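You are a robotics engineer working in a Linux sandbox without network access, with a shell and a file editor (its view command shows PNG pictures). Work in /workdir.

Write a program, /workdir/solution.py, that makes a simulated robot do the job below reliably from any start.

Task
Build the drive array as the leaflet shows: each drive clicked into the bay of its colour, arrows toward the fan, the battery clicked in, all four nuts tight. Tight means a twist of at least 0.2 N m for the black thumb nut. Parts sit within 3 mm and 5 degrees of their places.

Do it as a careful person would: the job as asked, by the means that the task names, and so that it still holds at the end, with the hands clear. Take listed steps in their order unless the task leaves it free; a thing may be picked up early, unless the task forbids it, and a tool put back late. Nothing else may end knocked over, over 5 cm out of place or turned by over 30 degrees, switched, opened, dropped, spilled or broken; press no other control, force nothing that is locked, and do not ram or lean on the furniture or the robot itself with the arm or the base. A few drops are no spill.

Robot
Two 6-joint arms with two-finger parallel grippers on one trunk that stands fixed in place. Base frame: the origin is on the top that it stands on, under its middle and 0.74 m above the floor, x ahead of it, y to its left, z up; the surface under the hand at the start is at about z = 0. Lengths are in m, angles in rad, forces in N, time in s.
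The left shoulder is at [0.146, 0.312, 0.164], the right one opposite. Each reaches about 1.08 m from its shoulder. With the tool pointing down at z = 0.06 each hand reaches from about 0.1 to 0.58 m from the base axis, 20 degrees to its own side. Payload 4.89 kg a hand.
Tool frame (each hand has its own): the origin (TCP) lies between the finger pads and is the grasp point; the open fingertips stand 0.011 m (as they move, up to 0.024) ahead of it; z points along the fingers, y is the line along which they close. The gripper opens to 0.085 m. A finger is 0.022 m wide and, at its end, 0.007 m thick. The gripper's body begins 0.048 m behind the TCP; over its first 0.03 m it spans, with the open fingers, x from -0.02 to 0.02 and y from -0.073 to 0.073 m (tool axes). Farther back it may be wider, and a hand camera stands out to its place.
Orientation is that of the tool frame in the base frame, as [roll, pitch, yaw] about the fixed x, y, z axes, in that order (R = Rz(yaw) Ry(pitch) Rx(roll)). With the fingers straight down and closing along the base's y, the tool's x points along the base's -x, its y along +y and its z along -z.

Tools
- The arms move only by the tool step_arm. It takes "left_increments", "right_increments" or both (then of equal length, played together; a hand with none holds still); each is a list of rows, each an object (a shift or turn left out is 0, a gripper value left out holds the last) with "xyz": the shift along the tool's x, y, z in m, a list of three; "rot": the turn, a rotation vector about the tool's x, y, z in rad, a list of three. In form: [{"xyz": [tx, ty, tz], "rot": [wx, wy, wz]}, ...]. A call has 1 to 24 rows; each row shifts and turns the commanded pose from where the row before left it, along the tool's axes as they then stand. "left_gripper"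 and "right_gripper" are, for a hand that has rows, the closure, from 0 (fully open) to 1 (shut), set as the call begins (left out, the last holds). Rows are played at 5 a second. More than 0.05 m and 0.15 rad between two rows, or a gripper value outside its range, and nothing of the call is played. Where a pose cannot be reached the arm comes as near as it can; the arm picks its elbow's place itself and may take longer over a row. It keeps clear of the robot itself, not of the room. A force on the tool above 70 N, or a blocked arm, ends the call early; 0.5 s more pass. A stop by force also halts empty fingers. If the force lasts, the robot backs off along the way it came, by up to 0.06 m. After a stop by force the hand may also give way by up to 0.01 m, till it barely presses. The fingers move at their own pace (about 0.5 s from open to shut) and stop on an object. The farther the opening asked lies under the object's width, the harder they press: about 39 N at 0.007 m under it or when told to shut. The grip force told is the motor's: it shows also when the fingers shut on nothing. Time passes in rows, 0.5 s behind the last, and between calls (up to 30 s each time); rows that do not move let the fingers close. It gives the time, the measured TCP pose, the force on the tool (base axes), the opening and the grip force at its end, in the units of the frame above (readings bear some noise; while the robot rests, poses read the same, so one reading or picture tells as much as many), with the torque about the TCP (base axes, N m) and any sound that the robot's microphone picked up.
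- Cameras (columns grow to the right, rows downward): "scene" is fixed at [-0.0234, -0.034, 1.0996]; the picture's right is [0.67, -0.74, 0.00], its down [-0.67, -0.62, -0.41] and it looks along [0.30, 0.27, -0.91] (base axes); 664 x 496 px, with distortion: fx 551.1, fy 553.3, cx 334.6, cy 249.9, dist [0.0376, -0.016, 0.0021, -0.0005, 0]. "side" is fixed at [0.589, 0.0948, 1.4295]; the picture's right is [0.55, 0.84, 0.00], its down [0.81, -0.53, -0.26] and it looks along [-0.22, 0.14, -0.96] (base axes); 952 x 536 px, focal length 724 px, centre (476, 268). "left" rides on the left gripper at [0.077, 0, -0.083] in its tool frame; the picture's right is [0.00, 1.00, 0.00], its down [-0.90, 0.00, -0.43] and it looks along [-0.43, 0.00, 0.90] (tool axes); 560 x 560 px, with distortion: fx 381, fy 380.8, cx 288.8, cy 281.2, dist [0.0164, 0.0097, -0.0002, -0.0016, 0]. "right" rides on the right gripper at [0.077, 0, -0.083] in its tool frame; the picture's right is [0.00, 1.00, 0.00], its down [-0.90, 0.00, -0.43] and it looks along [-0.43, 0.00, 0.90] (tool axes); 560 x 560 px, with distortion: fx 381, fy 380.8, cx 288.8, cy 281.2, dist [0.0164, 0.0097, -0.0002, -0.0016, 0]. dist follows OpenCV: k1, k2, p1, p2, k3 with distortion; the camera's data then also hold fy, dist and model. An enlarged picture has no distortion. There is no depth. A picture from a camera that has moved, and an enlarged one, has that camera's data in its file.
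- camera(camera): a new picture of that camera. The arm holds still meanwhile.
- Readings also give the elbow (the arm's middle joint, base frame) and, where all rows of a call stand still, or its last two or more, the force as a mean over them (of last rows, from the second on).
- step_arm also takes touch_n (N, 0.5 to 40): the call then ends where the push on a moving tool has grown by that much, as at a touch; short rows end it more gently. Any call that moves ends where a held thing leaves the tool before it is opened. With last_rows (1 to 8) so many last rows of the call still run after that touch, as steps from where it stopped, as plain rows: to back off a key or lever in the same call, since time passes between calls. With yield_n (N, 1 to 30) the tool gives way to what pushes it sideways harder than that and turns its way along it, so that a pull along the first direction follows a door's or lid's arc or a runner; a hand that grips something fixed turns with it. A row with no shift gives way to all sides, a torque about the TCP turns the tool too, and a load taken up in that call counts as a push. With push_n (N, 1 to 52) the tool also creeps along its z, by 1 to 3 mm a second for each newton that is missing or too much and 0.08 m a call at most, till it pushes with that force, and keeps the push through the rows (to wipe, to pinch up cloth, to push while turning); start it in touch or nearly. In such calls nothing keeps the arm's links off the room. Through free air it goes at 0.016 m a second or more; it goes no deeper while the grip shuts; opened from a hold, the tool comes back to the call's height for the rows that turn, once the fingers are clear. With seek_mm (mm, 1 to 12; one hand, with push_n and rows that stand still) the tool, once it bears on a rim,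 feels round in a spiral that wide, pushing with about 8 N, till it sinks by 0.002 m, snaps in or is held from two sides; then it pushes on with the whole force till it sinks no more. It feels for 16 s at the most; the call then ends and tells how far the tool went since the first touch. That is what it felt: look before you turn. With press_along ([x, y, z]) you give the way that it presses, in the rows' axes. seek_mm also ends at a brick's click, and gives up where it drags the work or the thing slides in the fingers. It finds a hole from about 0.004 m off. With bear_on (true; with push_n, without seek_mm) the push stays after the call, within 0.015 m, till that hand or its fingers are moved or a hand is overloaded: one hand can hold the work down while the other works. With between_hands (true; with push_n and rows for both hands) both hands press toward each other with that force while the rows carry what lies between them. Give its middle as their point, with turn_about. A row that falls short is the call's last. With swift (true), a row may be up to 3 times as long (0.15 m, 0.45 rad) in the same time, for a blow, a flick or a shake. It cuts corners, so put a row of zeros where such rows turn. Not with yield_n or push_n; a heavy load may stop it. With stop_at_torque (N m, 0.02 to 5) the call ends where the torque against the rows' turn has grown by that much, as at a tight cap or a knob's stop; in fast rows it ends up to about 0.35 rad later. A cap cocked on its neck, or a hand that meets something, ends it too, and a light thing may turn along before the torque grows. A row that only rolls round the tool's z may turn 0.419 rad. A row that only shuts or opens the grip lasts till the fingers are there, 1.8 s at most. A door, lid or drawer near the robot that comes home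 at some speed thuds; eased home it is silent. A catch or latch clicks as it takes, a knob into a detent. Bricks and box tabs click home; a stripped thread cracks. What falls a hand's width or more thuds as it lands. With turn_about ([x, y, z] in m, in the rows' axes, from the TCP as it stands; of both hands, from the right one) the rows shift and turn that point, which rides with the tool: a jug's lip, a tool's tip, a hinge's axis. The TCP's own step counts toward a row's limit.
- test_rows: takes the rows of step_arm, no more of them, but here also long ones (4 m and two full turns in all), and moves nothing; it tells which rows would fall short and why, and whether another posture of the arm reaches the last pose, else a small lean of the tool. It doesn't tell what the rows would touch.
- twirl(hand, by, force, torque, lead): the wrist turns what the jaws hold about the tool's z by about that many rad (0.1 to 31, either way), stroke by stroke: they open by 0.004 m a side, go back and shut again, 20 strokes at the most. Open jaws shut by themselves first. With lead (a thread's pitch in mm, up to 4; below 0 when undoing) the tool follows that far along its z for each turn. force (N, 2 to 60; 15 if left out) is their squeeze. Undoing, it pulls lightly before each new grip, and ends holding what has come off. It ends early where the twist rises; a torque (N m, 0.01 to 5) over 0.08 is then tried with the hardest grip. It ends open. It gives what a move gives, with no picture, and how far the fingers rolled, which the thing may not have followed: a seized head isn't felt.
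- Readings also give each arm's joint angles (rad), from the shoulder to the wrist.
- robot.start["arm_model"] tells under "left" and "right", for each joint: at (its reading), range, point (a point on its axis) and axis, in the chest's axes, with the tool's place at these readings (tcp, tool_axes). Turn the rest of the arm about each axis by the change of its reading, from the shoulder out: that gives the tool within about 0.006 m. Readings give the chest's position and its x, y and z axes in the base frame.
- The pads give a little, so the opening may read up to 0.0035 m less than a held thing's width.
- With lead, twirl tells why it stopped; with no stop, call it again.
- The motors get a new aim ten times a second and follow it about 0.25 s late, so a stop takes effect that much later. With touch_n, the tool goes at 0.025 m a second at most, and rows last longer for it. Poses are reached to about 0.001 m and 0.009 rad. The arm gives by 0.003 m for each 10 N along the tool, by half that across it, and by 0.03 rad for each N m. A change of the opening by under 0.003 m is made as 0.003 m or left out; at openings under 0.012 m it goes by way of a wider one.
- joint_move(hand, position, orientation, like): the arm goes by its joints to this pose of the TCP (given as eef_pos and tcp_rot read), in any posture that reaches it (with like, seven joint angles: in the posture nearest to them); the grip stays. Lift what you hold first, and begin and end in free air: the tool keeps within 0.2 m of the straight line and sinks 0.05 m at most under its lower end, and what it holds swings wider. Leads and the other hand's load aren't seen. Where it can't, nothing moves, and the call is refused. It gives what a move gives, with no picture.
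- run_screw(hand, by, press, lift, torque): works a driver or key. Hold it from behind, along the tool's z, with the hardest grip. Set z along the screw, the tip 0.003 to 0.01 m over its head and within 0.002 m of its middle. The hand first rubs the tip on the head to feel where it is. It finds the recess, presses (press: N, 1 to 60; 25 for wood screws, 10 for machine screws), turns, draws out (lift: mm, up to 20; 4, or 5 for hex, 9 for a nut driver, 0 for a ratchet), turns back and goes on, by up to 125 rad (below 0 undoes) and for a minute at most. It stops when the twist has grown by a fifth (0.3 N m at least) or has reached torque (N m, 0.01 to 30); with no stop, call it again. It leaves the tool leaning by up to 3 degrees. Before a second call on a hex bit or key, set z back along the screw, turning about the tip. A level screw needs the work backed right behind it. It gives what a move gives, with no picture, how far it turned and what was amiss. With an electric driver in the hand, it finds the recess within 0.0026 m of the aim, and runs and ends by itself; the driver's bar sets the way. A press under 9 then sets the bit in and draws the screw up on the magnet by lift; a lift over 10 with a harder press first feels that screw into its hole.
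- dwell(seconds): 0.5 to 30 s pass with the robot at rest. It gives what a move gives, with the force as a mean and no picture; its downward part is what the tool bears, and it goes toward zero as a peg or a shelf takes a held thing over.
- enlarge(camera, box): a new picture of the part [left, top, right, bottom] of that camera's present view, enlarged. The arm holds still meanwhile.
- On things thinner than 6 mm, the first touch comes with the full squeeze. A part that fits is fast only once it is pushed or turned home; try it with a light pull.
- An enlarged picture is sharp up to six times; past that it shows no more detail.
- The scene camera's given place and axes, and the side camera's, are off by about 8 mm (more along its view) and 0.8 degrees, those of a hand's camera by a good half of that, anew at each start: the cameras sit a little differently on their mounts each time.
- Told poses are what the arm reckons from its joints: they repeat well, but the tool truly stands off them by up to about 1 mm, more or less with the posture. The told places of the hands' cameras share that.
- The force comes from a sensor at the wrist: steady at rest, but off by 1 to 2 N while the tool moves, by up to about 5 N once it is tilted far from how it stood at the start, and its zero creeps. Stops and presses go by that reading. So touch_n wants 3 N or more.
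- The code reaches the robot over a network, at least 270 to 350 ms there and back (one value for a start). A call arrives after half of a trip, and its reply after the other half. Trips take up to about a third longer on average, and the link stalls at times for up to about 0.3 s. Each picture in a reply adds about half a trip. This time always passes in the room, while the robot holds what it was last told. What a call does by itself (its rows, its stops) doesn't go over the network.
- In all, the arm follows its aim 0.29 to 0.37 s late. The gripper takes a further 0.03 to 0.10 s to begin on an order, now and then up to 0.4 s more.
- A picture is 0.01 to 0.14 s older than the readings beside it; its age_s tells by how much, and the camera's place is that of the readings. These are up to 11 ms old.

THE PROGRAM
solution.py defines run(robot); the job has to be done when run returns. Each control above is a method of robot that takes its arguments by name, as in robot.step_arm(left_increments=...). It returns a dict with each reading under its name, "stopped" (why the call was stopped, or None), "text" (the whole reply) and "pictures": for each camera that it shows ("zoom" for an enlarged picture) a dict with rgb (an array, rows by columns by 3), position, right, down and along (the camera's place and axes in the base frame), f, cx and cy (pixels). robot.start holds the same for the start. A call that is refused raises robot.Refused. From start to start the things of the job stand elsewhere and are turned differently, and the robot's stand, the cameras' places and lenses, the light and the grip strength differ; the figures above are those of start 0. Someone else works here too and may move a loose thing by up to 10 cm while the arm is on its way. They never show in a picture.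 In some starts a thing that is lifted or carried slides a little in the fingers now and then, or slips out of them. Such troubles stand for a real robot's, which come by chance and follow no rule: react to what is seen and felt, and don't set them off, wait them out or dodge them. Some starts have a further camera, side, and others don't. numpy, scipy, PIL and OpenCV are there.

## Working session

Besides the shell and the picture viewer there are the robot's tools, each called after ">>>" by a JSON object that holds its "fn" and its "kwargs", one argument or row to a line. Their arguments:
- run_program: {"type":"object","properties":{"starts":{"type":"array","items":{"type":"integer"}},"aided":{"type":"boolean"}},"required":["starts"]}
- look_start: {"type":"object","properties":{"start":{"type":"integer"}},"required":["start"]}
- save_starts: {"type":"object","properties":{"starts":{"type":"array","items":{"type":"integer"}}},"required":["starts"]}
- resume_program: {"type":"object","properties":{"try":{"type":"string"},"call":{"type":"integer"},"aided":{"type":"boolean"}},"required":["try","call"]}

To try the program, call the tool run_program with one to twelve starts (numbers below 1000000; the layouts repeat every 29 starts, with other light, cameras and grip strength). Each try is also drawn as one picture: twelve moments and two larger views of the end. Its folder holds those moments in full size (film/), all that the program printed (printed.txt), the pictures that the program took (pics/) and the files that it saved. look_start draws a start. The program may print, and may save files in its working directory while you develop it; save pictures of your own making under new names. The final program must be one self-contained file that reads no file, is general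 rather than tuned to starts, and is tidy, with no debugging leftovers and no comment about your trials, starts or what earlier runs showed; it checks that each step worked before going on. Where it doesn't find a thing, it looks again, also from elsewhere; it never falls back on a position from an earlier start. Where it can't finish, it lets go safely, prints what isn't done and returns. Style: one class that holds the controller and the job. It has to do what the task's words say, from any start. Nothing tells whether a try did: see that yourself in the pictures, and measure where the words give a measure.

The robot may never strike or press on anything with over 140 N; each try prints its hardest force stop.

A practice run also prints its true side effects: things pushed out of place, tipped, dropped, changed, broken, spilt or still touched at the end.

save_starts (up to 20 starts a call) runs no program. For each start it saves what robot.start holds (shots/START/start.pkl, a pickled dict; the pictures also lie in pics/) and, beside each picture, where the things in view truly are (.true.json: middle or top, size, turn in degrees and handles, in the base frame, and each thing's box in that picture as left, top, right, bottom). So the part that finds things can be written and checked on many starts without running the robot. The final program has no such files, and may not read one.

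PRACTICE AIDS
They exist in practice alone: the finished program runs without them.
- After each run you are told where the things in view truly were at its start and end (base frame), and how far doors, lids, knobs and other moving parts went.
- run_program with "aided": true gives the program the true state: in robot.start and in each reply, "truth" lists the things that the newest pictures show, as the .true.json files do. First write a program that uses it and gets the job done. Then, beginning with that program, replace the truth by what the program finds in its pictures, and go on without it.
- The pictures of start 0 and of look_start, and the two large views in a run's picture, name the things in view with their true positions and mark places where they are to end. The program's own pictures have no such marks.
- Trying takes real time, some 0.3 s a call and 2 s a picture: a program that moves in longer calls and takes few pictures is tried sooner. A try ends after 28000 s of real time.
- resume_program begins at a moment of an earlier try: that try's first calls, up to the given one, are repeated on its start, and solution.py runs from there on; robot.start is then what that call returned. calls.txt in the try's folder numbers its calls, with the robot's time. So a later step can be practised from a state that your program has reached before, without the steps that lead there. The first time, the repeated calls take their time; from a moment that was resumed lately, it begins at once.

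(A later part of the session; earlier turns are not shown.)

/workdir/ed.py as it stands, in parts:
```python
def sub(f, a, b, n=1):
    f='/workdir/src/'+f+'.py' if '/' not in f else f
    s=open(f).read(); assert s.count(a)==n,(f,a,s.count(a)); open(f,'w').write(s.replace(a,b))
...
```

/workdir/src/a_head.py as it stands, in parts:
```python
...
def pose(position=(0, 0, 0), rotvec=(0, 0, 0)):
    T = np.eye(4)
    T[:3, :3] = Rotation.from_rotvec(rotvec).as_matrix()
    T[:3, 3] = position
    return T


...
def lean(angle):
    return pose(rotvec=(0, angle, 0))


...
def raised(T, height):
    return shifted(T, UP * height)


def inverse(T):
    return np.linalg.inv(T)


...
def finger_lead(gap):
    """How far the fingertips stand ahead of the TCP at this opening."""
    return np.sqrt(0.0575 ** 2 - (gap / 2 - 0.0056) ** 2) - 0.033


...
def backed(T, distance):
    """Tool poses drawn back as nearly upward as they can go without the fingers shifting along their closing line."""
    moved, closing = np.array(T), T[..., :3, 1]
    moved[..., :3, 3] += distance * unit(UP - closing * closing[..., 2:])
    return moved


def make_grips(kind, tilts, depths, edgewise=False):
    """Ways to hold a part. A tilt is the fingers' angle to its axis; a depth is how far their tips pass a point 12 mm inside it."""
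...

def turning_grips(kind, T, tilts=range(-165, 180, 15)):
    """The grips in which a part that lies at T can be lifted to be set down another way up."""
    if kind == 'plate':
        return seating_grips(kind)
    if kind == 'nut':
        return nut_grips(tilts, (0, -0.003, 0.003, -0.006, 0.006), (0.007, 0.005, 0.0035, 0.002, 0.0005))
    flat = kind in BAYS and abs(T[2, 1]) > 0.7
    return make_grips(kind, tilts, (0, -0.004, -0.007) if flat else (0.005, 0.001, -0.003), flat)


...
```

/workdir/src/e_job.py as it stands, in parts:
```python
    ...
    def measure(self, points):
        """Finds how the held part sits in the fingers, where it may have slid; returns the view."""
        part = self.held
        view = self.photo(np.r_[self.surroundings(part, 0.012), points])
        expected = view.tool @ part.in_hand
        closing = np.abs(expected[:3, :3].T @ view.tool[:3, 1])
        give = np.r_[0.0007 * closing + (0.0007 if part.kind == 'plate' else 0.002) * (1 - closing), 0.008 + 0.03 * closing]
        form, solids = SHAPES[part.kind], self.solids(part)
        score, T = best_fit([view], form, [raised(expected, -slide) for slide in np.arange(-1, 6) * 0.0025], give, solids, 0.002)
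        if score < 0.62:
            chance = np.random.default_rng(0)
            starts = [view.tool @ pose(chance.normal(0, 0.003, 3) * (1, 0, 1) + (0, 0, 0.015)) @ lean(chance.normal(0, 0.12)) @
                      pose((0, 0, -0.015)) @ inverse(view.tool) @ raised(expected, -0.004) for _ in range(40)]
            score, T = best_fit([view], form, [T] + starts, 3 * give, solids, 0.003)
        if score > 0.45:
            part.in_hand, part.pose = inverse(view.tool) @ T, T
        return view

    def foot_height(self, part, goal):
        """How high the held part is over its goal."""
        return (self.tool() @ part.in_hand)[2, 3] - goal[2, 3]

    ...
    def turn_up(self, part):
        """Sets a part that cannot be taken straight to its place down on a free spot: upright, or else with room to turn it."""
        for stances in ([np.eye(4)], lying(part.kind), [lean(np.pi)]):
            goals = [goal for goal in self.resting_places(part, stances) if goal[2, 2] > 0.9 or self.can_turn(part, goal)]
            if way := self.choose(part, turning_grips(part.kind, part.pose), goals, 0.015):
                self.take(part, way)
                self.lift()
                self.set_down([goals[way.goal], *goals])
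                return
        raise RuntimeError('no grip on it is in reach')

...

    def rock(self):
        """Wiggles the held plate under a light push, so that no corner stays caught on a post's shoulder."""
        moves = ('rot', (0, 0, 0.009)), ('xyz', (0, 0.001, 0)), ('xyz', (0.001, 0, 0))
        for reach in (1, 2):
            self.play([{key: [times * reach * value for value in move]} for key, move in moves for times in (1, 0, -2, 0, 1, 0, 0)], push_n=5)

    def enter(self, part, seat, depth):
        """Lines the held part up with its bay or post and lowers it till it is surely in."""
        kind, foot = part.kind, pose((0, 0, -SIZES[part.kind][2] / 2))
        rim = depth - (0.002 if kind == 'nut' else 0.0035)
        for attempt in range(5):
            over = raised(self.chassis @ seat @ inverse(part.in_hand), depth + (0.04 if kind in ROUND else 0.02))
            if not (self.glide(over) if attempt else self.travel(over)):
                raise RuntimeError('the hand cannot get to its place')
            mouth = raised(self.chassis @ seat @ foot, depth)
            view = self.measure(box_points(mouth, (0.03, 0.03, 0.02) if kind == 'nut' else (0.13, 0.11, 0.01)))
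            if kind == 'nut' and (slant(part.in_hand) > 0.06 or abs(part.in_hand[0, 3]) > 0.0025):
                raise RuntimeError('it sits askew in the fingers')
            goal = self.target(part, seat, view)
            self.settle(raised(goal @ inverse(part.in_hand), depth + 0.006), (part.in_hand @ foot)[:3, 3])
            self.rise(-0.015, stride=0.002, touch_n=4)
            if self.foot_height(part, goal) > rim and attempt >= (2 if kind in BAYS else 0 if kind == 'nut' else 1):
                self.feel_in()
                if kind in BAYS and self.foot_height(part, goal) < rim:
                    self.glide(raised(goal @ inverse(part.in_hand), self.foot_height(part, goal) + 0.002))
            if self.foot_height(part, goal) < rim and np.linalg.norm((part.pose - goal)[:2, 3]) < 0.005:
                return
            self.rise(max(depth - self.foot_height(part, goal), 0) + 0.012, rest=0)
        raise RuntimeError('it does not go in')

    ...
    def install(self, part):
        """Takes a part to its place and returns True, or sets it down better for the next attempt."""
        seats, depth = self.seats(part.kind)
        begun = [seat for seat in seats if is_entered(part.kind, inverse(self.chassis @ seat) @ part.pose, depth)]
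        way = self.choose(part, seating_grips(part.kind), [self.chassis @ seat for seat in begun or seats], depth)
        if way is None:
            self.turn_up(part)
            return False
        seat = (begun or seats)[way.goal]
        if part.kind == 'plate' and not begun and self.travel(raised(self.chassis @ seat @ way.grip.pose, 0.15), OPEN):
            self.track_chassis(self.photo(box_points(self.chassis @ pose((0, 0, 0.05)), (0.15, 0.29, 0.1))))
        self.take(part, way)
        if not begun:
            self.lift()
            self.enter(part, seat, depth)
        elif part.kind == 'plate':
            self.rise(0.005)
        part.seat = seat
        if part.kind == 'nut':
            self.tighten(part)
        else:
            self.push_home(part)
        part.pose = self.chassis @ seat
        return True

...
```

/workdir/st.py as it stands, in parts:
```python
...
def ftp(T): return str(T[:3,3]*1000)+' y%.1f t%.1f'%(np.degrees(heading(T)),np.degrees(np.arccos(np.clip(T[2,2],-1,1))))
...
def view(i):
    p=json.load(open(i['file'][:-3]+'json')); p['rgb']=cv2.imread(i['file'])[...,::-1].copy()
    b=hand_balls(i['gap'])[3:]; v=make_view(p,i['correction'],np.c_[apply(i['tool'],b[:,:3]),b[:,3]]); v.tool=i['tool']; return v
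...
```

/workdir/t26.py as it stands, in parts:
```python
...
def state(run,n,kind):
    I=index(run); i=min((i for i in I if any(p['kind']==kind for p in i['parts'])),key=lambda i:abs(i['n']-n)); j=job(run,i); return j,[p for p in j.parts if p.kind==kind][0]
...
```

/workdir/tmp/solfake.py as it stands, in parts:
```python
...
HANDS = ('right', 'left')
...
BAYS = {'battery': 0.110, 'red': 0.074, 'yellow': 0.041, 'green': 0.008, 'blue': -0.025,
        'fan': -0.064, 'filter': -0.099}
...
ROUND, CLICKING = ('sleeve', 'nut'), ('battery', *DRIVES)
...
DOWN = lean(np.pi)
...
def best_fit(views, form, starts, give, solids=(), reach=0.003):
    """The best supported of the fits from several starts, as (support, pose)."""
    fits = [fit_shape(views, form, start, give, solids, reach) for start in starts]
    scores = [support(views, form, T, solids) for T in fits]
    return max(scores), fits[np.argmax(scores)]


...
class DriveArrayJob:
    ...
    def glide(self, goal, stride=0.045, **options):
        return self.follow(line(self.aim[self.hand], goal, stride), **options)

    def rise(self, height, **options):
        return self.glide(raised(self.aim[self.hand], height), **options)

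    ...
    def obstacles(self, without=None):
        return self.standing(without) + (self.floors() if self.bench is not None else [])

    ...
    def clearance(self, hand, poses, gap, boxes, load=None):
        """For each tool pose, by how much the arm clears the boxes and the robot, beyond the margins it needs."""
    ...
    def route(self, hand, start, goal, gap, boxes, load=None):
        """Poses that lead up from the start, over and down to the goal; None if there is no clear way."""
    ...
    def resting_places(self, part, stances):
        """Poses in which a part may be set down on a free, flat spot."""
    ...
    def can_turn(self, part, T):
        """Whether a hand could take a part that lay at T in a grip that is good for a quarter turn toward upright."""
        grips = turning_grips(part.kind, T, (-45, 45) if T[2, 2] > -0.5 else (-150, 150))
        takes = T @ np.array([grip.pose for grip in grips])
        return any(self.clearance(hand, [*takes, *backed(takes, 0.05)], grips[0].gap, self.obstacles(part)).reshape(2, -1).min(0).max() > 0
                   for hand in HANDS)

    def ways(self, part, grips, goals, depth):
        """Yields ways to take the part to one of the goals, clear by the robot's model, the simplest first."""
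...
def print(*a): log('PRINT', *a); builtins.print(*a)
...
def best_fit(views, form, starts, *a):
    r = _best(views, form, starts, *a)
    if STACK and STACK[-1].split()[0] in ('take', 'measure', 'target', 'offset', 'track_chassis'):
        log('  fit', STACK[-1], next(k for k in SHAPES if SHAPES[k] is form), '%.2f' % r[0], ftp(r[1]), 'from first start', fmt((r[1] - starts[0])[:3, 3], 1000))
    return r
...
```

```bash
cd /workdir; cat src/dev_log.py src/dev_drop.py; cat fake.py fk.sh; cat t26.py t27.py; cat st.py
```

```text
import pickle, time, traceback, builtins
LOG = open('log.txt', 'w')
def log(*a): builtins.print(*a, file=LOG, flush=True)
def print(*a): log('PRINT', *a); builtins.print(*a)
def fmt(v, k=1, d=1): return '[' + ' '.join('%.*f' % (d, x * k) for x in v) + ']'
def ftp(T): return fmt(T[:3, 3], 1000) + ' y%.1f t%.1f' % (np.degrees(heading(T)), np.degrees(np.arccos(np.clip(T[2, 2], -1, 1))))
STACK = []; CAP = 2500
class Spy:
    def __init__(s, robot):
        s.r = robot; s.start = robot.start; s.Refused = robot.Refused; s.n = 0; s.job = None; s.index = []; s.clock = 0
    def __getattr__(s, name):
        def call(**k):
            j = s.job; h = j.hand
            if s.clock > CAP: raise TimeoutError('dev cap')
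            r = getattr(s.r, name)(**k); s.n += 1
            if name in ('camera', 'enlarge'):
                s.index.append(dict(n=s.n, name=name, tag='/'.join(STACK), hand=h, tool=j.tool(), gap=j.opening(), truth=r.get('truth'), correction=j.correction[h], chassis=j.chassis, bench=j.bench, decoys=list(j.decoys), aim=dict(j.aim),
                                    parts=[{a: b for a, b in vars(p).items() if a != 'grip'} for p in j.parts], held=[p is j.held for p in j.parts]))
                log(s.n, 'pic', '/'.join(STACK[1:]), k.get('box'))
            elif name == 'test_rows':
                if 'fall short' in r['text']: log(s.n, 'TEST', r['text'][:260].replace('\n', '|'))
            else:
                ex = [l for l in r['text'].split('\n') if not l.startswith(('left_', 'right_', 'chest', 'clock', 'left joints', 'right joints', 'head pan'))]
                ex = ' | '.join(ex).replace('the force on the tool changed by as much as was asked; the commanded pose now lies on the row\'s line, as far along as the tool got', 'TOUCH')
                o = ' '.join(f'{a}={np.round(b, 2)}' for a, b in k.items() if not a.endswith('increments') and a not in ('hand', 'press_along'))
                s.clock = r['clock']
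                log(s.n, name[:4], h[0].upper(), '%.0fs' % r['clock'], fmt(r[h + '_eef_pos'], 1000), fmt(np.array(r[h + '_tcp_rot']) % (2 * np.pi) - [np.pi, 0, 0] - 2 * np.pi * (np.array(r[h + '_tcp_rot']) < 0) * [0, 1, 1], 57.296),
                    'F', fmt(r.get(h + '_mean force', r[h + '_force'])), 'g%.1f' % (r[h + '_finger_gap'] * 1000), o.replace(h + '_gripper', 'c'), ex)
            return r
        return call
    def save(s): pickle.dump(s.index, open('index.pkl', 'wb'))
def trace(name):
    f = getattr(DriveArrayJob, name)
    def g(self, *a, **k):
        kind = next((getattr(x, 'kind', x) for x in a if isinstance(x, (str, Record))), '')
        STACK.append(name + (' ' + kind if isinstance(kind, str) and kind else ''))
        if name in ('install', 'turn_up', 'recover', 'inspect'): log('=====', name, kind, ftp(a[0].pose)); self.robot.save()
        try:
            r = f(self, *a, **k)
        finally:
            STACK.pop()
        if name == 'choose': log('WAY', r and '%s cost %.2f gap %.0f grip %s take %s put %s' % (r.hand, r.cost, r.grip.gap * 1000, ftp(r.grip.pose @ DOWN), ftp(r.path[0] @ DOWN), ftp(r.path[-1] @ DOWN)))
        if name == 'measure': log('INHAND', ftp(self.held.in_hand), 'moved', fmt((self.held.in_hand - inverse(self.held.grip.pose))[:3, 3], 1000))
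        if name == 'offset': log('OFFSET', r is not None and ftp(r))
        if name == 'target': log('GOAL', ftp(r))
        if name == 'sightings': log('SIGHT', kind, '; '.join('%.2f %s' % (s, ftp(T)) for s, T in r))
        if name == 'inspect': log('INSPECT', r, ftp(a[0].pose))
        if name == 'calibrate': log('CAL', fmt(np.concatenate(step_between(np.eye(4), self.correction[self.hand])), 1000), ftp(self.chassis))
        return r
    setattr(DriveArrayJob, name, g)
for n in 'prepare calibrate survey find_chassis sightings inspect look_again install turn_up recover choose take measure set_down target enter offset press push_home tighten track_chassis'.split(): trace(n)
_best = best_fit
def best_fit(views, form, starts, *a):
    r = _best(views, form, starts, *a)
    if STACK and STACK[-1].split()[0] in ('take', 'measure', 'target', 'offset', 'track_chassis'):
        log('  fit', STACK[-1], next(k for k in SHAPES if SHAPES[k] is form), '%.2f' % r[0], ftp(r[1]), 'from first start', fmt((r[1] - starts[0])[:3, 3], 1000))
    return r
_nut = fit_nut
def fit_nut(*a):
    r = _nut(*a); log('  fit nut %.2f' % r[0], len(a[0]), 'views'); return r
def run(robot):
    spy = Spy(robot); j = DriveArrayJob(spy); spy.job = j
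    try:
        j.work()
        if CHECK:
            out = []
            for p in [p for p in j.parts if p.kind == 'nut' and p.seat is not None]:
                for k in (0, 1.57, -1.57, 3.14):
                    over = pose(p.pose[:3, 3]) @ spin(j.facing(p.pose[:3, 3]) + k) @ DOWN @ pose((0, 0, 0.004 - finger_lead(0.026)))
                    if j.travel(raised(over, 0.02), 0.04):
                        j.offset(p); j.settle(shifted(over, p.pose[:3, 3] - apply(over, (0, 0, finger_lead(0.026) - 0.004))), (0, 0, 0.02))
                        j.note(spy.twirl(hand=j.hand, by=2, lead=1.0, torque=0.22)); j.aim[j.hand] = j.tool(); j.rise(0.05, gap=0.04)
                        break
    except TimeoutError: print('CAP')
    except Exception: log(traceback.format_exc()); print('EXC', traceback.format_exc()[-400:])
    spy.save(); log('cpu', time.process_time(), 'clock', spy.clock)

# ---- deliberate drops
import random
PLAN = {}
_follow, _travel, _init = DriveArrayJob.follow, DriveArrayJob.travel, DriveArrayJob.__init__
def init(self, robot):
    _init(self, robot)
    rng = random.Random(SEED + int(1e4 * (robot.start['left_eef_pos'][0] + 3 * robot.start['right_eef_pos'][1] + robot.start['pictures']['scene']['position'][0])))
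    for kinds in GROUPS: PLAN[rng.choice(kinds)] = rng.uniform(0.1, 0.95)
    log('PLAN', PLAN)
def travel(self, goal, gap=None):
    self.doom = PLAN.pop(self.held.kind, None) if self.held else None
    return _travel(self, goal, gap)
def follow(self, poses, gap=None, rest=2, **options):
    if getattr(self, 'doom', None):
        k, self.doom = max(1, int(self.doom * len(poses))), None
        _follow(self, poses[:k], rest=1)
        part, self.held = self.held, None
        _follow(self, [], min(part.grip.width + 0.012, OPEN), rest=5); _follow(self, [], 0, rest=3); part.support = 0
        log('DROP', part.kind, ftp(part.pose), [(t['name'], t['centre'], t['yaw'], t['tilt']) for t in self.robot.camera(camera='scene').get('truth', []) if part.kind in t['name']])
        raise RuntimeError('TEST DROP')
    return _follow(self, poses, gap, rest, **options)
DriveArrayJob.__init__, DriveArrayJob.travel, DriveArrayJob.follow = init, travel, follow
SEED = 0; GROUPS = [('yellow', 'blue', 'green', 'red', 'battery'), ('fan', 'filter')]; CAP = 1100
_step = DriveArrayJob.do_step
def do_step(self, kinds):
    if kinds[0] == 'sleeve': print('DONE'); raise TimeoutError
    try: _step(self, kinds)
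    except RuntimeError as e:
        print('STEP FAILED', kinds, e)
        if self.held: raise
DriveArrayJob.do_step = do_step
# kinematic stand-in for the robot with perception stubbed, for catching plain errors offline
import numpy as np, sys, os, time
from scipy.spatial.transform import Rotation as Rot
from tr import start,truth
KIND={'yellow drive':'yellow','blue drive':'blue','red drive':'red','green drive':'green','orange battery':'battery','black fan cassette':'fan','white dust filter':'filter','silver top plate':'plate','silver sleeve':'sleeve','black thumb nut':'nut'}
class Fake:
    class Refused(Exception): pass
    def __init__(s,n,S=None):
        s.start=dict(start(n)); s.now=dict(s.start); s.t=0; s.S=S; s.held=None; s.pics=0; s.calls=0; s.things=[]
        if S is None: return
        for t in truth(n):
            if t['name'] in KIND:
                k=KIND[t['name']]; c=np.array(t['centre'])
                if k=='plate': c[2]-=0.0185
                T=S.pose(c)@S.spin(np.radians(t['yaw'])+np.pi/2)
                if k in S.DRIVES or k=='plate': T[:3,:3]=np.eye(3)
                if k=='nut': T=T@S.lean(np.radians(t['tilt']))
                if k=='fan' and t['tilt']>45: T=T@S.pose(rotvec=(np.radians(t['tilt']),0,0))
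                s.things.append(S.Record(kind=k,pose=T))
        g=[t for t in truth(n) if t['name']=='white dust filter'][0]['centre']
        s.chassis=S.pose((np.round((g[0]-.1475-.0275)/.05)*.05+.0275,g[1]+.255,S.DECK))
    def tool(s,h): return s.S.pose(s.now[h+'_eef_pos'],Rot.from_euler('xyz',s.now[h+'_tcp_rot']).as_rotvec())
    def step_arm(s,**k):
        h='left' if 'left_increments' in k else 'right'; s.now=dict(s.now); s.calls+=1
        p=np.array(s.now[h+'_eef_pos']); R=Rot.from_euler('xyz',s.now[h+'_tcp_rot']); rows=k[h+'_increments']; assert 1<=len(rows)<=24
        if h+'_gripper' in k:
            gap=.085*(1-k[h+'_gripper'])
            if gap<.001 and not s.held and s.S:
                T=s.tool(h); tip=s.S.apply(T,(0,0,.015))
                th=min(s.things,key=lambda t:s.S.box_gaps(tip[None],s.S.part_boxes(t.kind,t.pose))[0])
                if s.S.box_gaps(tip[None],s.S.part_boxes(th.kind,th.pose))[0]<.008:
                    s.held=th; th.rel=s.S.inverse(T)@th.pose; gap=.016 if th.kind=='plate' else min(np.abs(th.rel[1,:3])@s.S.SIZES[th.kind],.026 if th.kind=='nut' else .016 if th.kind=='sleeve' else 1)
            elif s.held:
                if s.held.kind=='plate': s.held.pose=s.S.levelled(s.held.pose,s.held.pose[2,3])
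                s.held=None
            s.now[h+'_finger_gap']=gap
        for r in rows:
            x=np.array(r.get('xyz',[0,0,0.])); w=np.array(r.get('rot',[0,0,0.])); assert np.linalg.norm(x)<=.05 and np.linalg.norm(w)<=.15,r
            p=p+R.apply(x); R=R*Rot.from_rotvec(w)
        text=''
        if s.held and 'touch_n' in k and k['touch_n'] not in (4,15):
            p[2]+={30:.011,12:.002,3.5:.008}[k['touch_n']]; text='as much as was asked\nheard a snap'
        s.t+=len(rows)*.2+.9; s.now.update({h+'_eef_pos':p.tolist(),h+'_tcp_rot':R.as_euler('xyz').tolist(),'clock':s.t,'text':text,'stopped':None})
        if s.held: s.held.pose=s.tool(h)@s.held.rel
        return s.now
    def twirl(s,**k):
        if s.held: s.held.pose[2,3]=.142; s.held=None
        s.now=dict(s.now,text='rose to the torque' if k['by']>6 else ''); s.t+=30; return s.now
    def test_rows(s,**k): return {'text':''}
    def enlarge(s,camera,box): s.pics+=1; s.t+=1; return {}
def patch(S,w):
    def photo(self,points=None):
        self.robot.enlarge(camera=self.hand,box=None); T=self.tool()
        return S.Record(tool=T,camera=T@self.mount[self.hand],f=381,centre=np.array([280,280]))
    S.DriveArrayJob.photo=photo
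    sees=lambda v,P:np.all(np.abs(S.project(v,P)-280)<275)
    S.find_labels=lambda v:(w.chassis,{}) if sees(v,S.apply(w.chassis,[p for _,p in S.label_places()])) else None
    S.fit_mount=lambda vs:(S.log('CALVIEWS',len(vs)),(np.eye(4),w.chassis,0) if len(vs)>2 else None)[1]
    def sightings(self,views,area,kind,wanted,solids):
        out=[]
        for t in w.things:
            if t.kind==kind and self.is_new(kind,t.pose):
                n=sum(sees(v,t.pose[:3,3]) for v in views)
                if n<2: S.log('FEWVIEWS',kind,n,t.pose[:3,3])
                if n: out.append((.8,t.pose.copy() if kind!='nut' else S.pose(t.pose[:3,3])))
        return out
    S.DriveArrayJob.sightings=sightings
    def best_fit(views,form,starts,*a):
        k=next(k for k in S.SHAPES if S.SHAPES[k] is form)
        if k in('chassis','post'): return .9,starts[len(starts)//2]
        t=min((t for t in w.things if t.kind==k),key=lambda t:S.apart(t.pose,starts[0])[0])
        if S.apart(t.pose,starts[0])[0]>.02: return .1,starts[0]
        T=t.pose.copy()
        if k in S.ROUND: T=min((T@S.spin(a) for a in np.arange(360)*np.pi/180),key=lambda T:S.apart(T,starts[0])[1])
        return .9,T
    S.best_fit=best_fit; S.right_way=lambda v,k,T,s:T
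    S.fit_nut=lambda views,g,solids:(S.log('NUTVIEWS',len(views)),best_fit(views,S.SHAPES['nut'],[g]))[1]
if __name__=='__main__':
    n=int(sys.argv[1]); os.makedirs(f'/workdir/tmp/f{n}',exist_ok=True); os.chdir(f'/workdir/tmp/f{n}')
    sys.path.insert(0,"/workdir/tmp"); import solfake as S
    w=Fake(n,S); patch(S,w); S.builtins=type('B',(),{'print':staticmethod(lambda *a,**k:print(*a,**k) if 'file' in k else print(n,*a))})
    S.Spy.save=lambda s:0
    S.run(w); print(n,'clock %.0f calls %d pics %d cpu %.0f'%(w.t,w.calls,w.pics,time.process_time()))
cd /workdir; export OMP_NUM_THREADS=1
cp solution.py tmp/solfake.py
echo "$@" | tr ' ' '\n' | xargs -P2 -I{} sh -c 'python fake.py {} 2>&1 | tail -12; grep -hE "FEWVIEWS|CALVIEWS|NUTVIEWS|== turn_up" tmp/f{}/log.txt | cut -c1-45 | tr "\n" ";"; echo'
exec(open('st.py').read())
def state(run,n,kind):
    I=index(run); i=min((i for i in I if any(p['kind']==kind for p in i['parts'])),key=lambda i:abs(i['n']-n)); j=job(run,i); return j,[p for p in j.parts if p.kind==kind][0]
def report(j,p,tilts=(-75,-60,-45,-30,30,45,60,75)):
    kind=p.kind
    print(ftp(p.pose),p.pose[:3,2], [(q.kind,ftp(q.pose),round(q.support,2)) for q in j.parts if q is not p and np.linalg.norm(q.pose[:2,3]-p.pose[:2,3])<.13])
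    boxes=j.obstacles(p)
    for h in HANDS:
        out=[]
        for g in turning_grips(kind,p.pose,tilts):
            T=p.pose@g.pose
            if T[2,2]<-.4 and g.cost in (0.5,):
                w=why(j,h,T,g.gap,boxes)[0]
                if 'nan' not in w: out.append('%.0f:%s|%s'%(np.degrees(np.arccos(-g.pose[2,2])),w,why(j,h,backed(T,.05),g.gap,boxes)[0]))
        print(' ',h,' '.join(out))
    print(' spots',[tuple(np.round(T[:2,3]*1000).astype(int).tolist()) for T in j.resting_places(p,[np.eye(4)])[::8]])
if __name__=='__main__':
  for run,n,kind in (('016_start87',246,'yellow'),('016_start85',211,'blue')):
    j,p=state(run,n,kind); report(j,p,(-90,-75,-60,-45,-30,30,45,60,75,90))
    print(j.can_turn(p,p.pose))
    goals=j.resting_places(p,[np.eye(4)])
    print([(w.hand,w.cost) for w in j.ways(p,turning_grips(kind,p.pose),goals,.015)][:3])
# general pose search on the drop cases
exec(open('st.py').read())
import re
NAME={'red':'red drive','yellow':'yellow drive','green':'green drive','blue':'blue drive','battery':'orange battery','fan':'black fan cassette','filter':'white dust filter'}
def cases(runs):
    for run in runs:
        I=index(run); L=open(f'runs/{run}/log.txt').read().split('\n')
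        for k,l in enumerate(L):
            if l.startswith('DROP'):
                kind=l.split()[1]; n=int(L[k-1].split()[0]); tr=eval(l[l.index('[('):] if '[(' in l else '[]'); c=np.array(l[l.index('[')+1:l.index(']')].split(),float)/1000
                V=[i for i in I if i['n']>n and 'look_again' in i['tag']][:3]
                yield run,kind,c,tr,V
if __name__=='__main__':
  for run,kind,c,tr,V in cases(sorted(r.split('/')[1] for r in glob.glob('runs/016_*'))):
    j=job(run,V[0]); views=[view(i) for i in V]; area=square(c,.25); t=time.time(); solids=j.solids()
    G=corner_guesses(views,area,kind,25); t1=time.time()-t
    F=[best_fit(views,SHAPES[kind],[T],(.005,)*3+(.15,)*3,solids,.004) for T in G]
    R=distinct([f for f in F if colour_fits(views,kind,f[1],solids)],.02)
    first=[k for k,f in enumerate(F) if np.linalg.norm(f[1][:3,3]-tr[0][1])<.005][:1]
    print(run[9:],kind,tr[0][1:],first,'%.1f %.1fs'%(t1,time.time()-t),' '.join('%.2f/%.0f'%(s,1000*np.linalg.norm(T[:3,3]-tr[0][1])) for s,T in R[:4]),flush=True)
# restore a job's state from a run's index; views from its pictures
import sys,time,pickle,glob,json
exec(''.join(open(f'/workdir/src/{f}.py').read() for f in ('a_head','b_vision','b2_shapes','b3_search','c_motion','d_look','e_job')))
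from tr import start
np.set_printoptions(precision=1,suppress=True,linewidth=170)
def ftp(T): return str(T[:3,3]*1000)+' y%.1f t%.1f'%(np.degrees(heading(T)),np.degrees(np.arccos(np.clip(T[2,2],-1,1))))
def index(run):
    I=pickle.load(open(f'/workdir/runs/{run}/index.pkl','rb'))
    F=[f for f in sorted(glob.glob(f'/workdir/runs/{run}/pics/*.png'),key=lambda f:int(f.split('/')[-1].split('_')[0])) if '/000_' not in f]
    for i,f in zip(I,F): i['file']=f
    return I
def job(run,i):
    j=DriveArrayJob(Record(start=start(int(run.split('start')[1])%29))); j.hand=i['hand']; j.chassis,j.bench=i['chassis'],i['bench']; j.unseen=-1
    j.parts=[Record(**{'support':.9 if p['sure'] else .4,**p}) for p in i['parts']]; j.decoys=i.get('decoys',[])
    for h in HANDS: j.aim[h]=skeleton(j.arms[h],j.parked(h))[0][0]
    j.aim[j.hand]=i['tool']
    return j
def view(i):
    p=json.load(open(i['file'][:-3]+'json')); p['rgb']=cv2.imread(i['file'])[...,::-1].copy()
    b=hand_balls(i['gap'])[3:]; v=make_view(p,i['correction'],np.c_[apply(i['tool'],b[:,:3]),b[:,3]]); v.tool=i['tool']; return v
def why(self,hand,T,gap,boxes):
    arm,other=self.arms[hand],HANDS[hand==HANDS[0]]
    q=posture_for(arm,T[None])
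    if not np.all((q>arm.low)&(q<arm.high)): k=np.flatnonzero(~((q>arm.low)&(q<arm.high))[0])[0]; return ['lim%d:%.2f'%(k,q[0][k])]
    T,capsules=skeleton(arm,q); balls=hand_balls(gap); gripper,radii=apply(T,balls[:,:3]),balls[:,3]
    links,lr=capsule_balls(capsules[1:]); wrist,wr=capsule_balls(capsules[3:])
    body=skeleton(self.arms[other],self.parked(other))[1]+capsules[:2]
    gaps=[box_gaps(gripper,boxes)-radii-np.where(radii>.01,.005,.001),box_gaps(links,boxes)-lr-.005,capsule_gaps(gripper,body)-radii-.012,capsule_gaps(wrist,body)-wr-.012]
    m=[g.min() for g in gaps]; k=int(np.argmin(m)); n=gaps[k].argmin()
    b=np.argmin([box_gaps((gripper,links)[k][0,n][None],[b])[0] for b in boxes]) if k<2 else 0
    return [['gb','lb','gs','ws'][k]+'%d/%d:%.0f'%(n,b-len(boxes),m[k]*1000)]
```

```bash
cd /workdir; cat ed.py; cat t32.py t33.py; cat > e6.py <<'EOF'
from ed import *
sub('a_head','''def turning_grips(kind, T, tilts=range(-165, 180, 15)):
    """The grips in which a part that lies at T can be lifted to be set down another way up."""''','''def turning_grips(kind, tilts=range(-165, 180, 15)):
    """The grips in which a part can be lifted to be set down another way up."""''')
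sub('a_head','''    flat = kind in BAYS and abs(T[2, 1]) > 0.7
    return make_grips(kind, tilts, (0, -0.004, -0.007) if flat else (0.005, 0.001, -0.003), flat)
''','''    edgewise = make_grips(kind, tilts, (0.006, 0, -0.004, -0.007), edgewise=True) if kind in BAYS else []
    return make_grips(kind, tilts, (0.005, 0.001, -0.003)) + edgewise
''')
sub('c_motion','''        grips = turning_grips(part.kind, T, (-45, 45) if T[2, 2] > -0.5 else (-150, 150))
        takes = T @ np.array([grip.pose for grip in grips])
        return any(self.clearance(hand, [*takes, *backed(takes, 0.05)], grips[0].gap, self.obstacles(part)).reshape(2, -1).min(0).max() > 0
                   for hand in HANDS)
''','''        grips = [grip for grip in turning_grips(part.kind, (-45, 45) if T[2, 2] > -0.5 else (-150, 150)) if (T @ grip.pose)[2, 2] < -0.4]
        takes = T @ np.array([grip.pose for grip in grips])
        return any(self.clearance(hand, [*takes, *backed(takes, 0.05)], grips[0].gap, self.obstacles(part)).reshape(2, -1).min(0).max() > 0
                   for hand in HANDS)
''')
sub('e_job','turning_grips(part.kind, part.pose)','turning_grips(part.kind)')
sub('e_job','''        score, T = best_fit([view], form, [raised(expected, -slide) for slide in np.arange(-1, 6) * 0.0025], give, solids, 0.002)
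        if score < 0.62:
            chance = np.random.default_rng(0)
            starts = [view.tool @ pose(chance.normal(0, 0.003, 3) * (1, 0, 1) + (0, 0, 0.015)) @ lean(chance.normal(0, 0.12)) @
                      pose((0, 0, -0.015)) @ inverse(view.tool) @ raised(expected, -0.004) for _ in range(40)]
            score, T = best_fit([view], form, [T] + starts, 3 * give, solids, 0.003)
''','''        pads = view.tool @ pose((0, 0, finger_lead(part.grip.width) - 0.008))
        sagged = [pads @ lean(angle) @ inverse(pads) @ expected for angle in (-0.21, -0.14, -0.07, 0.07, 0.14, 0.21)]
        score, T = best_fit([view], form, [raised(expected, -slide) for slide in np.arange(-1, 6) * 0.0025] + sagged, give, solids, 0.002)
        if score < 0.62:
            chance = np.random.default_rng(0)
            starts = [pads @ pose(chance.normal(0, 0.003, 3) * (1, 0, 1)) @ lean(chance.normal(0, 0.15)) @ inverse(pads) @ raised(expected, -0.004)
                      for _ in range(40)]
            score, T = best_fit([view], form, [T] + starts, 3 * give, solids, 0.003)
''')
sub('e_job','where it may have slid; returns the view','where it may have slid or sagged; returns the view')
sub('e_job','''        elif part.kind == 'plate':
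            self.rise(0.005)
        part.seat = seat
''','''        elif part.kind not in ROUND:
            self.straighten(part, self.chassis @ seat, depth)
        part.seat = seat
''')
sub('e_job','''                    self.glide(raised(goal @ inverse(part.in_hand), self.foot_height(part, goal) + 0.002))
''','''                    self.straighten(part, goal, depth)
''')
sub('e_job','''    def rock(self):''','''    def straighten(self, part, goal, depth):
        """Eases a part that has gone in askew a little way back and into line with its place."""
        self.glide(raised(goal @ inverse(part.in_hand), min(self.foot_height(part, goal) + 0.004, depth - 0.0045)))

    def rock(self):''')
EOF
python e6.py; grep -h "slipped" runs/0*/printed.txt | sort | uniq -c; grep -l "slipped" runs/0*/printed.txt
```

```text
def sub(f, a, b, n=1):
    f='/workdir/src/'+f+'.py' if '/' not in f else f
    s=open(f).read(); assert s.count(a)==n,(f,a,s.count(a)); open(f,'w').write(s.replace(a,b))
def method(f, name, new):
    import re
    f='/workdir/src/'+f+'.py'; s=open(f).read()
    m=re.search(r'^    def '+name+r'\(.*?(?=^    def |^    # ---|\Z)',s,re.S|re.M); assert m,name
    tail='\n' if m.group(0).endswith('\n\n') else ''
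    open(f,'w').write(s[:m.start()]+(new.strip('\n')+'\n'+tail if new else '')+s[m.end():])
# full sightings on drop cases (look_again views), and on the first survey of normal runs
__name__='x'; exec(open('t27.py').read())
if sys.argv[1]=='drop':
  for run,kind,c,tr,V in cases(sorted(r.split('/')[1] for r in glob.glob('runs/%s_*'%sys.argv[2]))):
    j=job(run,V[0]); views=[view(i) for i in V]; t=time.time()
    R=j.sightings(views,square(c,.25),kind,1,j.solids())
    print(run[9:],kind,tr[0][2:],'%.1fs'%(time.time()-t),' '.join('%.2f/%.0f t%.0f'%(s,1000*np.linalg.norm(T[:3,3]-tr[0][1]),np.degrees(np.arccos(T[2,2]))) for s,T in R[:4]),end=' | ',flush=True)
else:
  from tr import truth
  for run in sorted(r.split('/')[1] for r in glob.glob('runs/01[35]_*')):
    I=index(run); S=[i for i in I if i['tag']=='prepare/survey']; j=job(run,S[-1]); old=job(run,[i for i in I if i['tag']=='prepare/calibrate'][-1]).parts
    t=time.time(); j.scan([view(i) for i in S],np.array([j.bench[:2,3]-(.36,.55),j.bench[:2,3]+(.33,.43)]),[k for k in dict.fromkeys(sum(STEPS,())) if k in BAYS])
    bad=[]
    for p in old:
        if p.kind in BAYS:
            q=[q for q in j.parts if q.kind==p.kind]
            d=q and (np.linalg.norm(q[0].pose[:3,3]-p.pose[:3,3]),min(apart(q[0].pose,p.pose@spin(a))[1] for a in (0,np.pi*(p.kind not in DRIVES))))
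            if not q or d[0]>.002 or d[1]>.05 or q[0].sure!=p.sure: bad.append((p.kind,np.round(d,3),q and round(q[0].support,2),q and ftp(q[0].pose)))
    print(run[9:],'%.0fs'%(time.time()-t),bad or '',end=' | ',flush=True)
exec(open('st.py').read())
ims=[]
for run in sorted(r.split('/')[1] for r in glob.glob('runs/016_*')):
  for i in index(run):
    if i['tag'].endswith('set_down/measure'):
        p=[p for p,h in zip(i['parts'],i['held']) if h][0]; kind=p['kind']; E=i['tool']@p['in_hand']
        if slant(E)>.3 or slant(i['tool'])<.3: continue
        v=view(i); out=[]
        for a in np.arange(-.3,.31,.05):
            T0=v.tool@pose((0,0,.008))@lean(a)@pose((0,0,-.008))@p['in_hand']
            s,T=best_fit([v],SHAPES[kind],[T0],(.002,)*3+(.03,)*3,[],.002); out.append((s,a,T))
        s,a,T=max(out,key=lambda o:o[0])
        print(run[9:],i['n'],kind,'tool %.0f'%np.degrees(slant(i['tool'])),' '.join('%.2f'%o[0] for o in out),'best %.2f tilt %.1f'%(a,np.degrees(slant(T))),'truth',[(t['tilt']) for t in i['truth'] or [] if kind in t['name']])
        im=(255*(v.rgb/255)**.7).astype(np.uint8)[...,::-1].copy()
        for q in project(v,apply(T,visible_edges(v,SHAPES[kind],T,[])[0])): cv2.circle(im,q.round().astype(int).tolist(),2,(255,0,255),-1)
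        ims.append(cv2.resize(im,(300,300),interpolation=cv2.INTER_AREA))
cv2.imwrite('v/a.png',np.hstack(ims[:5]))
      2 battery: it slipped out of the fingers
      1 blue: it slipped out of the fingers
      1 fan: it slipped out of the fingers
      2 nut: it slipped out of the fingers
      2 plate: it slipped out of the fingers
      1 sleeve: it slipped out of the fingers
runs/010_start0/printed.txt
runs/013_start29/printed.txt
runs/013_start35/printed.txt
runs/015_start68/printed.txt
runs/015_start70/printed.txt
runs/016_start107/printed.txt
runs/016_start82/printed.txt
runs/016_start95/printed.txt
```

```bash
cd /workdir; export OMP_NUM_THREADS=1; python - <<'EOF'
from ed import *
sub('e_job','depth - 0.0045)','depth - 0.005)')
sub('/workdir/t26.py','turning_grips(kind,p.pose,tilts)','turning_grips(kind,tilts)')
sub('/workdir/t26.py','turning_grips(kind,p.pose)','turning_grips(kind)')
sub('/workdir/t26.py','g.cost in (0.5,)','g.cost in (0.5,)')
EOF
grep -hE "=====|WAY|PRINT|DROP" runs/016_start87/log.txt | cut -c1-200 | sed -n '1,60p'; timeout 500 python t26.py
```

```text
===== install battery [388.9 475.8 45.5] y165.4 t0.7
WAY left cost 0.19 gap 32 grip [-0.0 0.0 37.3] y0.0 t0.0 take [388.9 475.3 82.8] y165.4 t0.7 put [277.6 349.1 92.3] y180.0 t0.0
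===== install yellow [290.8 419.6 61.9] y0.1 t0.1
WAY left cost 0.13 gap 25 grip [-0.0 0.0 53.5] y0.0 t0.0 take [290.9 419.5 115.4] y0.1 t0.1 put [278.0 280.3 124.5] y0.0 t0.0
DROP yellow [279.0 280.9 185.7] y0.2 t0.3 [('yellow drive', [0.161, 0.309, 0.011], 180.0, 91)]
PRINT yellow: TEST DROP
===== recover yellow [279.0 280.9 185.7] y0.2 t0.3
===== install blue [291.2 459.6 61.9] y-0.2 t0.3
WAY left cost 0.30 gap 25 grip [1.9 0.0 53.4] y0.0 t8.0 take [292.8 459.4 115.3] y-0.2 t7.8 put [279.9 214.3 124.4] y0.0 t8.0
===== install green [291.2 540.3 62.3] y-0.2 t1.3
WAY left cost 0.85 gap 25 grip [6.7 0.0 51.7] y0.0 t30.0 take [297.8 539.1 114.0] y0.6 t29.9 put [284.6 247.3 122.7] y-0.0 t30.0
===== inspect yellow [160.6 308.2 10.2] y-13.3 t90.9
===== install yellow [160.3 308.1 10.4] y166.9 t91.0
WAY None
===== turn_up yellow [160.3 308.1 10.4] y166.9 t91.0
WAY left cost 1.59 gap 85 grip [-0.0 -15.2 55.2] y90.0 t45.0 take [146.4 254.4 24.6] y-97.4 t46.3 put [427.7 463.9 118.2] y90.0 t45.0
===== inspect yellow [427.9 481.0 60.8] y0.3 t0.6
===== install yellow [427.4 432.1 14.0] y-0.7 t90.5
WAY None
===== turn_up yellow [427.4 432.1 14.0] y-0.7 t90.5
WAY None
WAY left cost 0.35 gap 85 grip [-0.0 -14.5 0.0] y-90.0 t90.0 take [427.5 432.2 28.5] y-90.7 t0.8 put [427.7 479.1 32.0] y90.0 t0.0
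===== inspect yellow [427.3 480.8 14.8] y-179.9 t90.0
===== install yellow [426.4 480.1 14.0] y0.1 t90.2
WAY None
===== turn_up yellow [426.4 480.1 14.0] y0.1 t90.2
WAY None
WAY left cost 0.34 gap 85 grip [-0.0 -14.5 -0.0] y-90.0 t90.0 take [426.4 480.1 28.5] y90.1 t0.3 put [427.7 479.1 32.0] y-90.0 t0.0
PRINT yellow: it is not where it was
===== recover yellow [426.4 480.1 14.0] y0.1 t90.2
===== inspect yellow [435.4 526.1 15.0] y175.6 t89.4
===== install yellow [435.5 526.6 14.1] y175.5 t90.0
WAY None
===== turn_up yellow [435.5 526.6 14.1] y175.5 t90.0
WAY None
WAY left cost 0.32 gap 85 grip [0.0 14.5 -0.0] y90.0 t90.0 take [435.6 526.6 28.6] y85.5 t0.5 put [427.7 439.1 32.0] y-90.0 t0.0
===== inspect yellow [427.5 440.2 14.9] y0.0 t90.1
===== install yellow [428.5 439.8 14.4] y-0.2 t90.5
WAY None
===== turn_up yellow [428.5 439.8 14.4] y-0.2 t90.5
WAY None
WAY left cost 0.33 gap 85 grip [-0.0 -14.5 0.0] y-90.0 t90.0 take [428.6 439.9 28.9] y-90.2 t0.6 put [427.7 479.1 32.0] y90.0 t0.0
===== inspect yellow [428.0 481.6 15.3] y-179.8 t90.0
===== install yellow [427.1 480.7 13.9] y0.5 t90.2
WAY None
===== turn_up yellow [427.1 480.7 13.9] y0.5 t90.2
WAY None
WAY left cost 0.35 gap 85 grip [-0.0 -14.5 0.0] y-90.0 t90.0 take [427.2 480.7 28.4] y-89.5 t0.6 put [427.7 479.1 32.0] y90.0 t0.0
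===== inspect yellow [427.7 480.8 14.4] y-179.9 t89.9
===== install yellow [427.1 480.6 14.1] y-0.2 t90.4
WAY None
===== turn_up yellow [427.1 480.6 14.1] y-0.2 t90.4
WAY None
WAY left cost 0.35 gap 85 grip [-0.0 -14.5 -0.0] y-90.0 t90.0 take [427.2 480.7 28.6] y89.8 t0.5 put [427.7 479.1 32.0] y-90.0 t0.0
===== inspect yellow [429.5 481.8 14.6] y180.0 t89.8
===== install yellow [430.2 481.2 14.1] y-0.2 t90.2
WAY None
===== turn_up yellow [430.2 481.2 14.1] y-0.2 t90.2
WAY None
WAY left cost 0.35 gap 85 grip [-0.0 -14.5 -0.0] y-90.0 t90.0 take [430.3 481.2 28.6] y89.8 t0.6 put [427.7 479.1 32.0] y-90.0 t0.0
[427.3 480.8  14.8] y-179.9 t90.0 [ 0. -1.  0.] []
  right 75:lim2:0.30|lim2:0.15 60:gb29/-2:5|gb19/-16:36 45:lb21/-15:-1|gb20/-22:23 30:lb21/-15:-55|lb21/-15:-27 30:lb21/-15:-55|gb0/-8:-30 45:gb0/-8:-29|gb0/-8:1 60:gb13/-2:5|gb36/-16:36 75:lim2:0.30|lim2:0.15
  left 90:gb26/-2:12|lb0/-23:20 75:gb29/-2:9|gb19/-16:29 60:gb29/-2:5|gb19/-16:36 45:gb29/-2:2|gb20/-22:23 30:lb22/-22:-21|gb20/-22:19 30:gb0/-2:-44|gb0/-8:-30 45:gb0/-8:-29|gb0/-8:1 60:gb13/-2:5|gb36/-16:36 75:gb13/-2:9|gb36/-16:29 90:gb4/-2:12|lb0/-23:20
 spots [(428, 479), (108, 119)]
True
[('left', np.float64(1.6567735918387752)), ('left', np.float64(1.8980220349075572)), ('left', np.float64(1.9018200182215512))]
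[100.7  10.7  10.5] y-148.3 t92.7 [-0.5  0.9 -0. ] [('nut', '[ 81.1 -75.6   8. ] y0.0 t0.0', np.float64(0.9))]
  right 30:gb0/-3:-48|ws9/-36:-45 45:gb5/-36:-20|gb8/-36:-20 60:gb19/-36:-38|gb9/-36:-5 75:gb19/-36:-32|gb9/-36:-4 90:gb19/-36:-25|gb9/-36:-2 90:gb36/-36:-25|gb23/-36:-2 75:gb36/-36:-32|gb23/-36:-4 60:gb36/-36:-38|gb23/-36:-5 45:gb27/-36:-20|gb22/-36:-20 30:ws9/-36:-44|ws9/-36:-45
  left 30:ws9/-36:-62|ws9/-36:-68 45:lim2:2.82|lim2:2.84 60:gb19/-36:-38|gb9/-36:-5 75:gb19/-36:-32|gb9/-36:-4 90:gb19/-36:-25|gb9/-36:-2 90:gb36/-36:-25|gb23/-36:-2 75:gb36/-36:-32|gb23/-36:-4 60:gb36/-36:-38|gb23/-36:-5 45:lim2:2.82|lim2:2.84 30:ws9/-36:-62|ws9/-36:-68
 spots [(57, 130), (377, 330), (98, -150)]
False
[]
```

```bash
cd /workdir; grep -nE "TEST|=====|WAY" runs/016_start87/log.txt | cut -c1-260 | sed -n '18,32p'; export OMP_NUM_THREADS=1; cat > t34.py <<'EOF'
__name__='x'; exec(open('t26.py').read())
for n in (215,246,280):
    j,p=state('016_start87',n,'yellow'); print(ftp(p.pose),p.pose[:3,2])
    goals=j.resting_places(p,[np.eye(4)])
    t=time.time()
    for w in list(j.ways(p,turning_grips('yellow'),goals,.015))[:4]: print('  ',w.hand,'%.2f'%w.cost,ftp(w.path[0]@DOWN),ftp(w.path[-1]@DOWN), j.route(w.hand,j.aim[w.hand],backed(w.path[0],.05),w.grip.gap,j.obstacles()) is not None)
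    print(time.time()-t)
EOF
timeout 500 python t34.py
```

```text
237:WAY None
238:===== turn_up yellow [427.4 432.1 14.0] y-0.7 t90.5
239:WAY None
240:WAY left cost 0.35 gap 85 grip [-0.0 -14.5 0.0] y-90.0 t90.0 take [427.5 432.2 28.5] y-90.7 t0.8 put [427.7 479.1 32.0] y90.0 t0.0
259:===== inspect yellow [427.3 480.8 14.8] y-179.9 t90.0
267:===== install yellow [426.4 480.1 14.0] y0.1 t90.2
268:WAY None
269:===== turn_up yellow [426.4 480.1 14.0] y0.1 t90.2
270:WAY None
271:WAY left cost 0.34 gap 85 grip [-0.0 -14.5 -0.0] y-90.0 t90.0 take [426.4 480.1 28.5] y90.1 t0.3 put [427.7 479.1 32.0] y-90.0 t0.0
277:===== recover yellow [426.4 480.1 14.0] y0.1 t90.2
286:===== inspect yellow [435.4 526.1 15.0] y175.6 t89.4
294:===== install yellow [435.5 526.6 14.1] y175.5 t90.0
295:WAY None
296:===== turn_up yellow [435.5 526.6 14.1] y175.5 t90.0
[427.9 481.   60.8] y0.3 t0.6 [ 0. -0.  1.]
   left 0.04 [428.4 480.7 120.3] y0.3 t0.6 [427.7 479.1 122.5] y0.0 t0.0 True
   left 0.04 [428.4 480.7 120.3] y0.3 t0.6 [107.6 119.2 113.5] y-90.0 t0.0 True
   left 0.06 [428.4 480.7 120.3] y0.3 t0.6 [107.6 119.2 113.5] y-45.0 t0.0 True
   left 0.07 [428.3 480.8 109.3] y90.3 t0.6 [427.7 479.1 111.5] y90.0 t0.0 True
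22.518155574798584
[427.3 480.8  14.8] y-179.9 t90.0 [ 0. -1.  0.]
   left 1.66 [427.5 471.6  30.8] y89.9 t30.0 [119.  107.8  63.3] y-45.0 t60.0 True
   left 1.90 [427.6 425.6  30. ] y-90.3 t45.0 [427.7 463.9 118.2] y90.0 t45.0 True
   left 1.90 [427.6 425.6  30. ] y-90.3 t45.0 [ 92.4 119.2 109.2] y-0.0 t45.0 True
   left 1.97 [427.6 425.6  30. ] y-90.3 t45.0 [438.4 468.4 118.2] y135.0 t45.0 True
10.435429334640503
[435.5 526.6  14.1] y175.5 t90.0 [ 0.1  1.  -0. ]
0.13684487342834473
```

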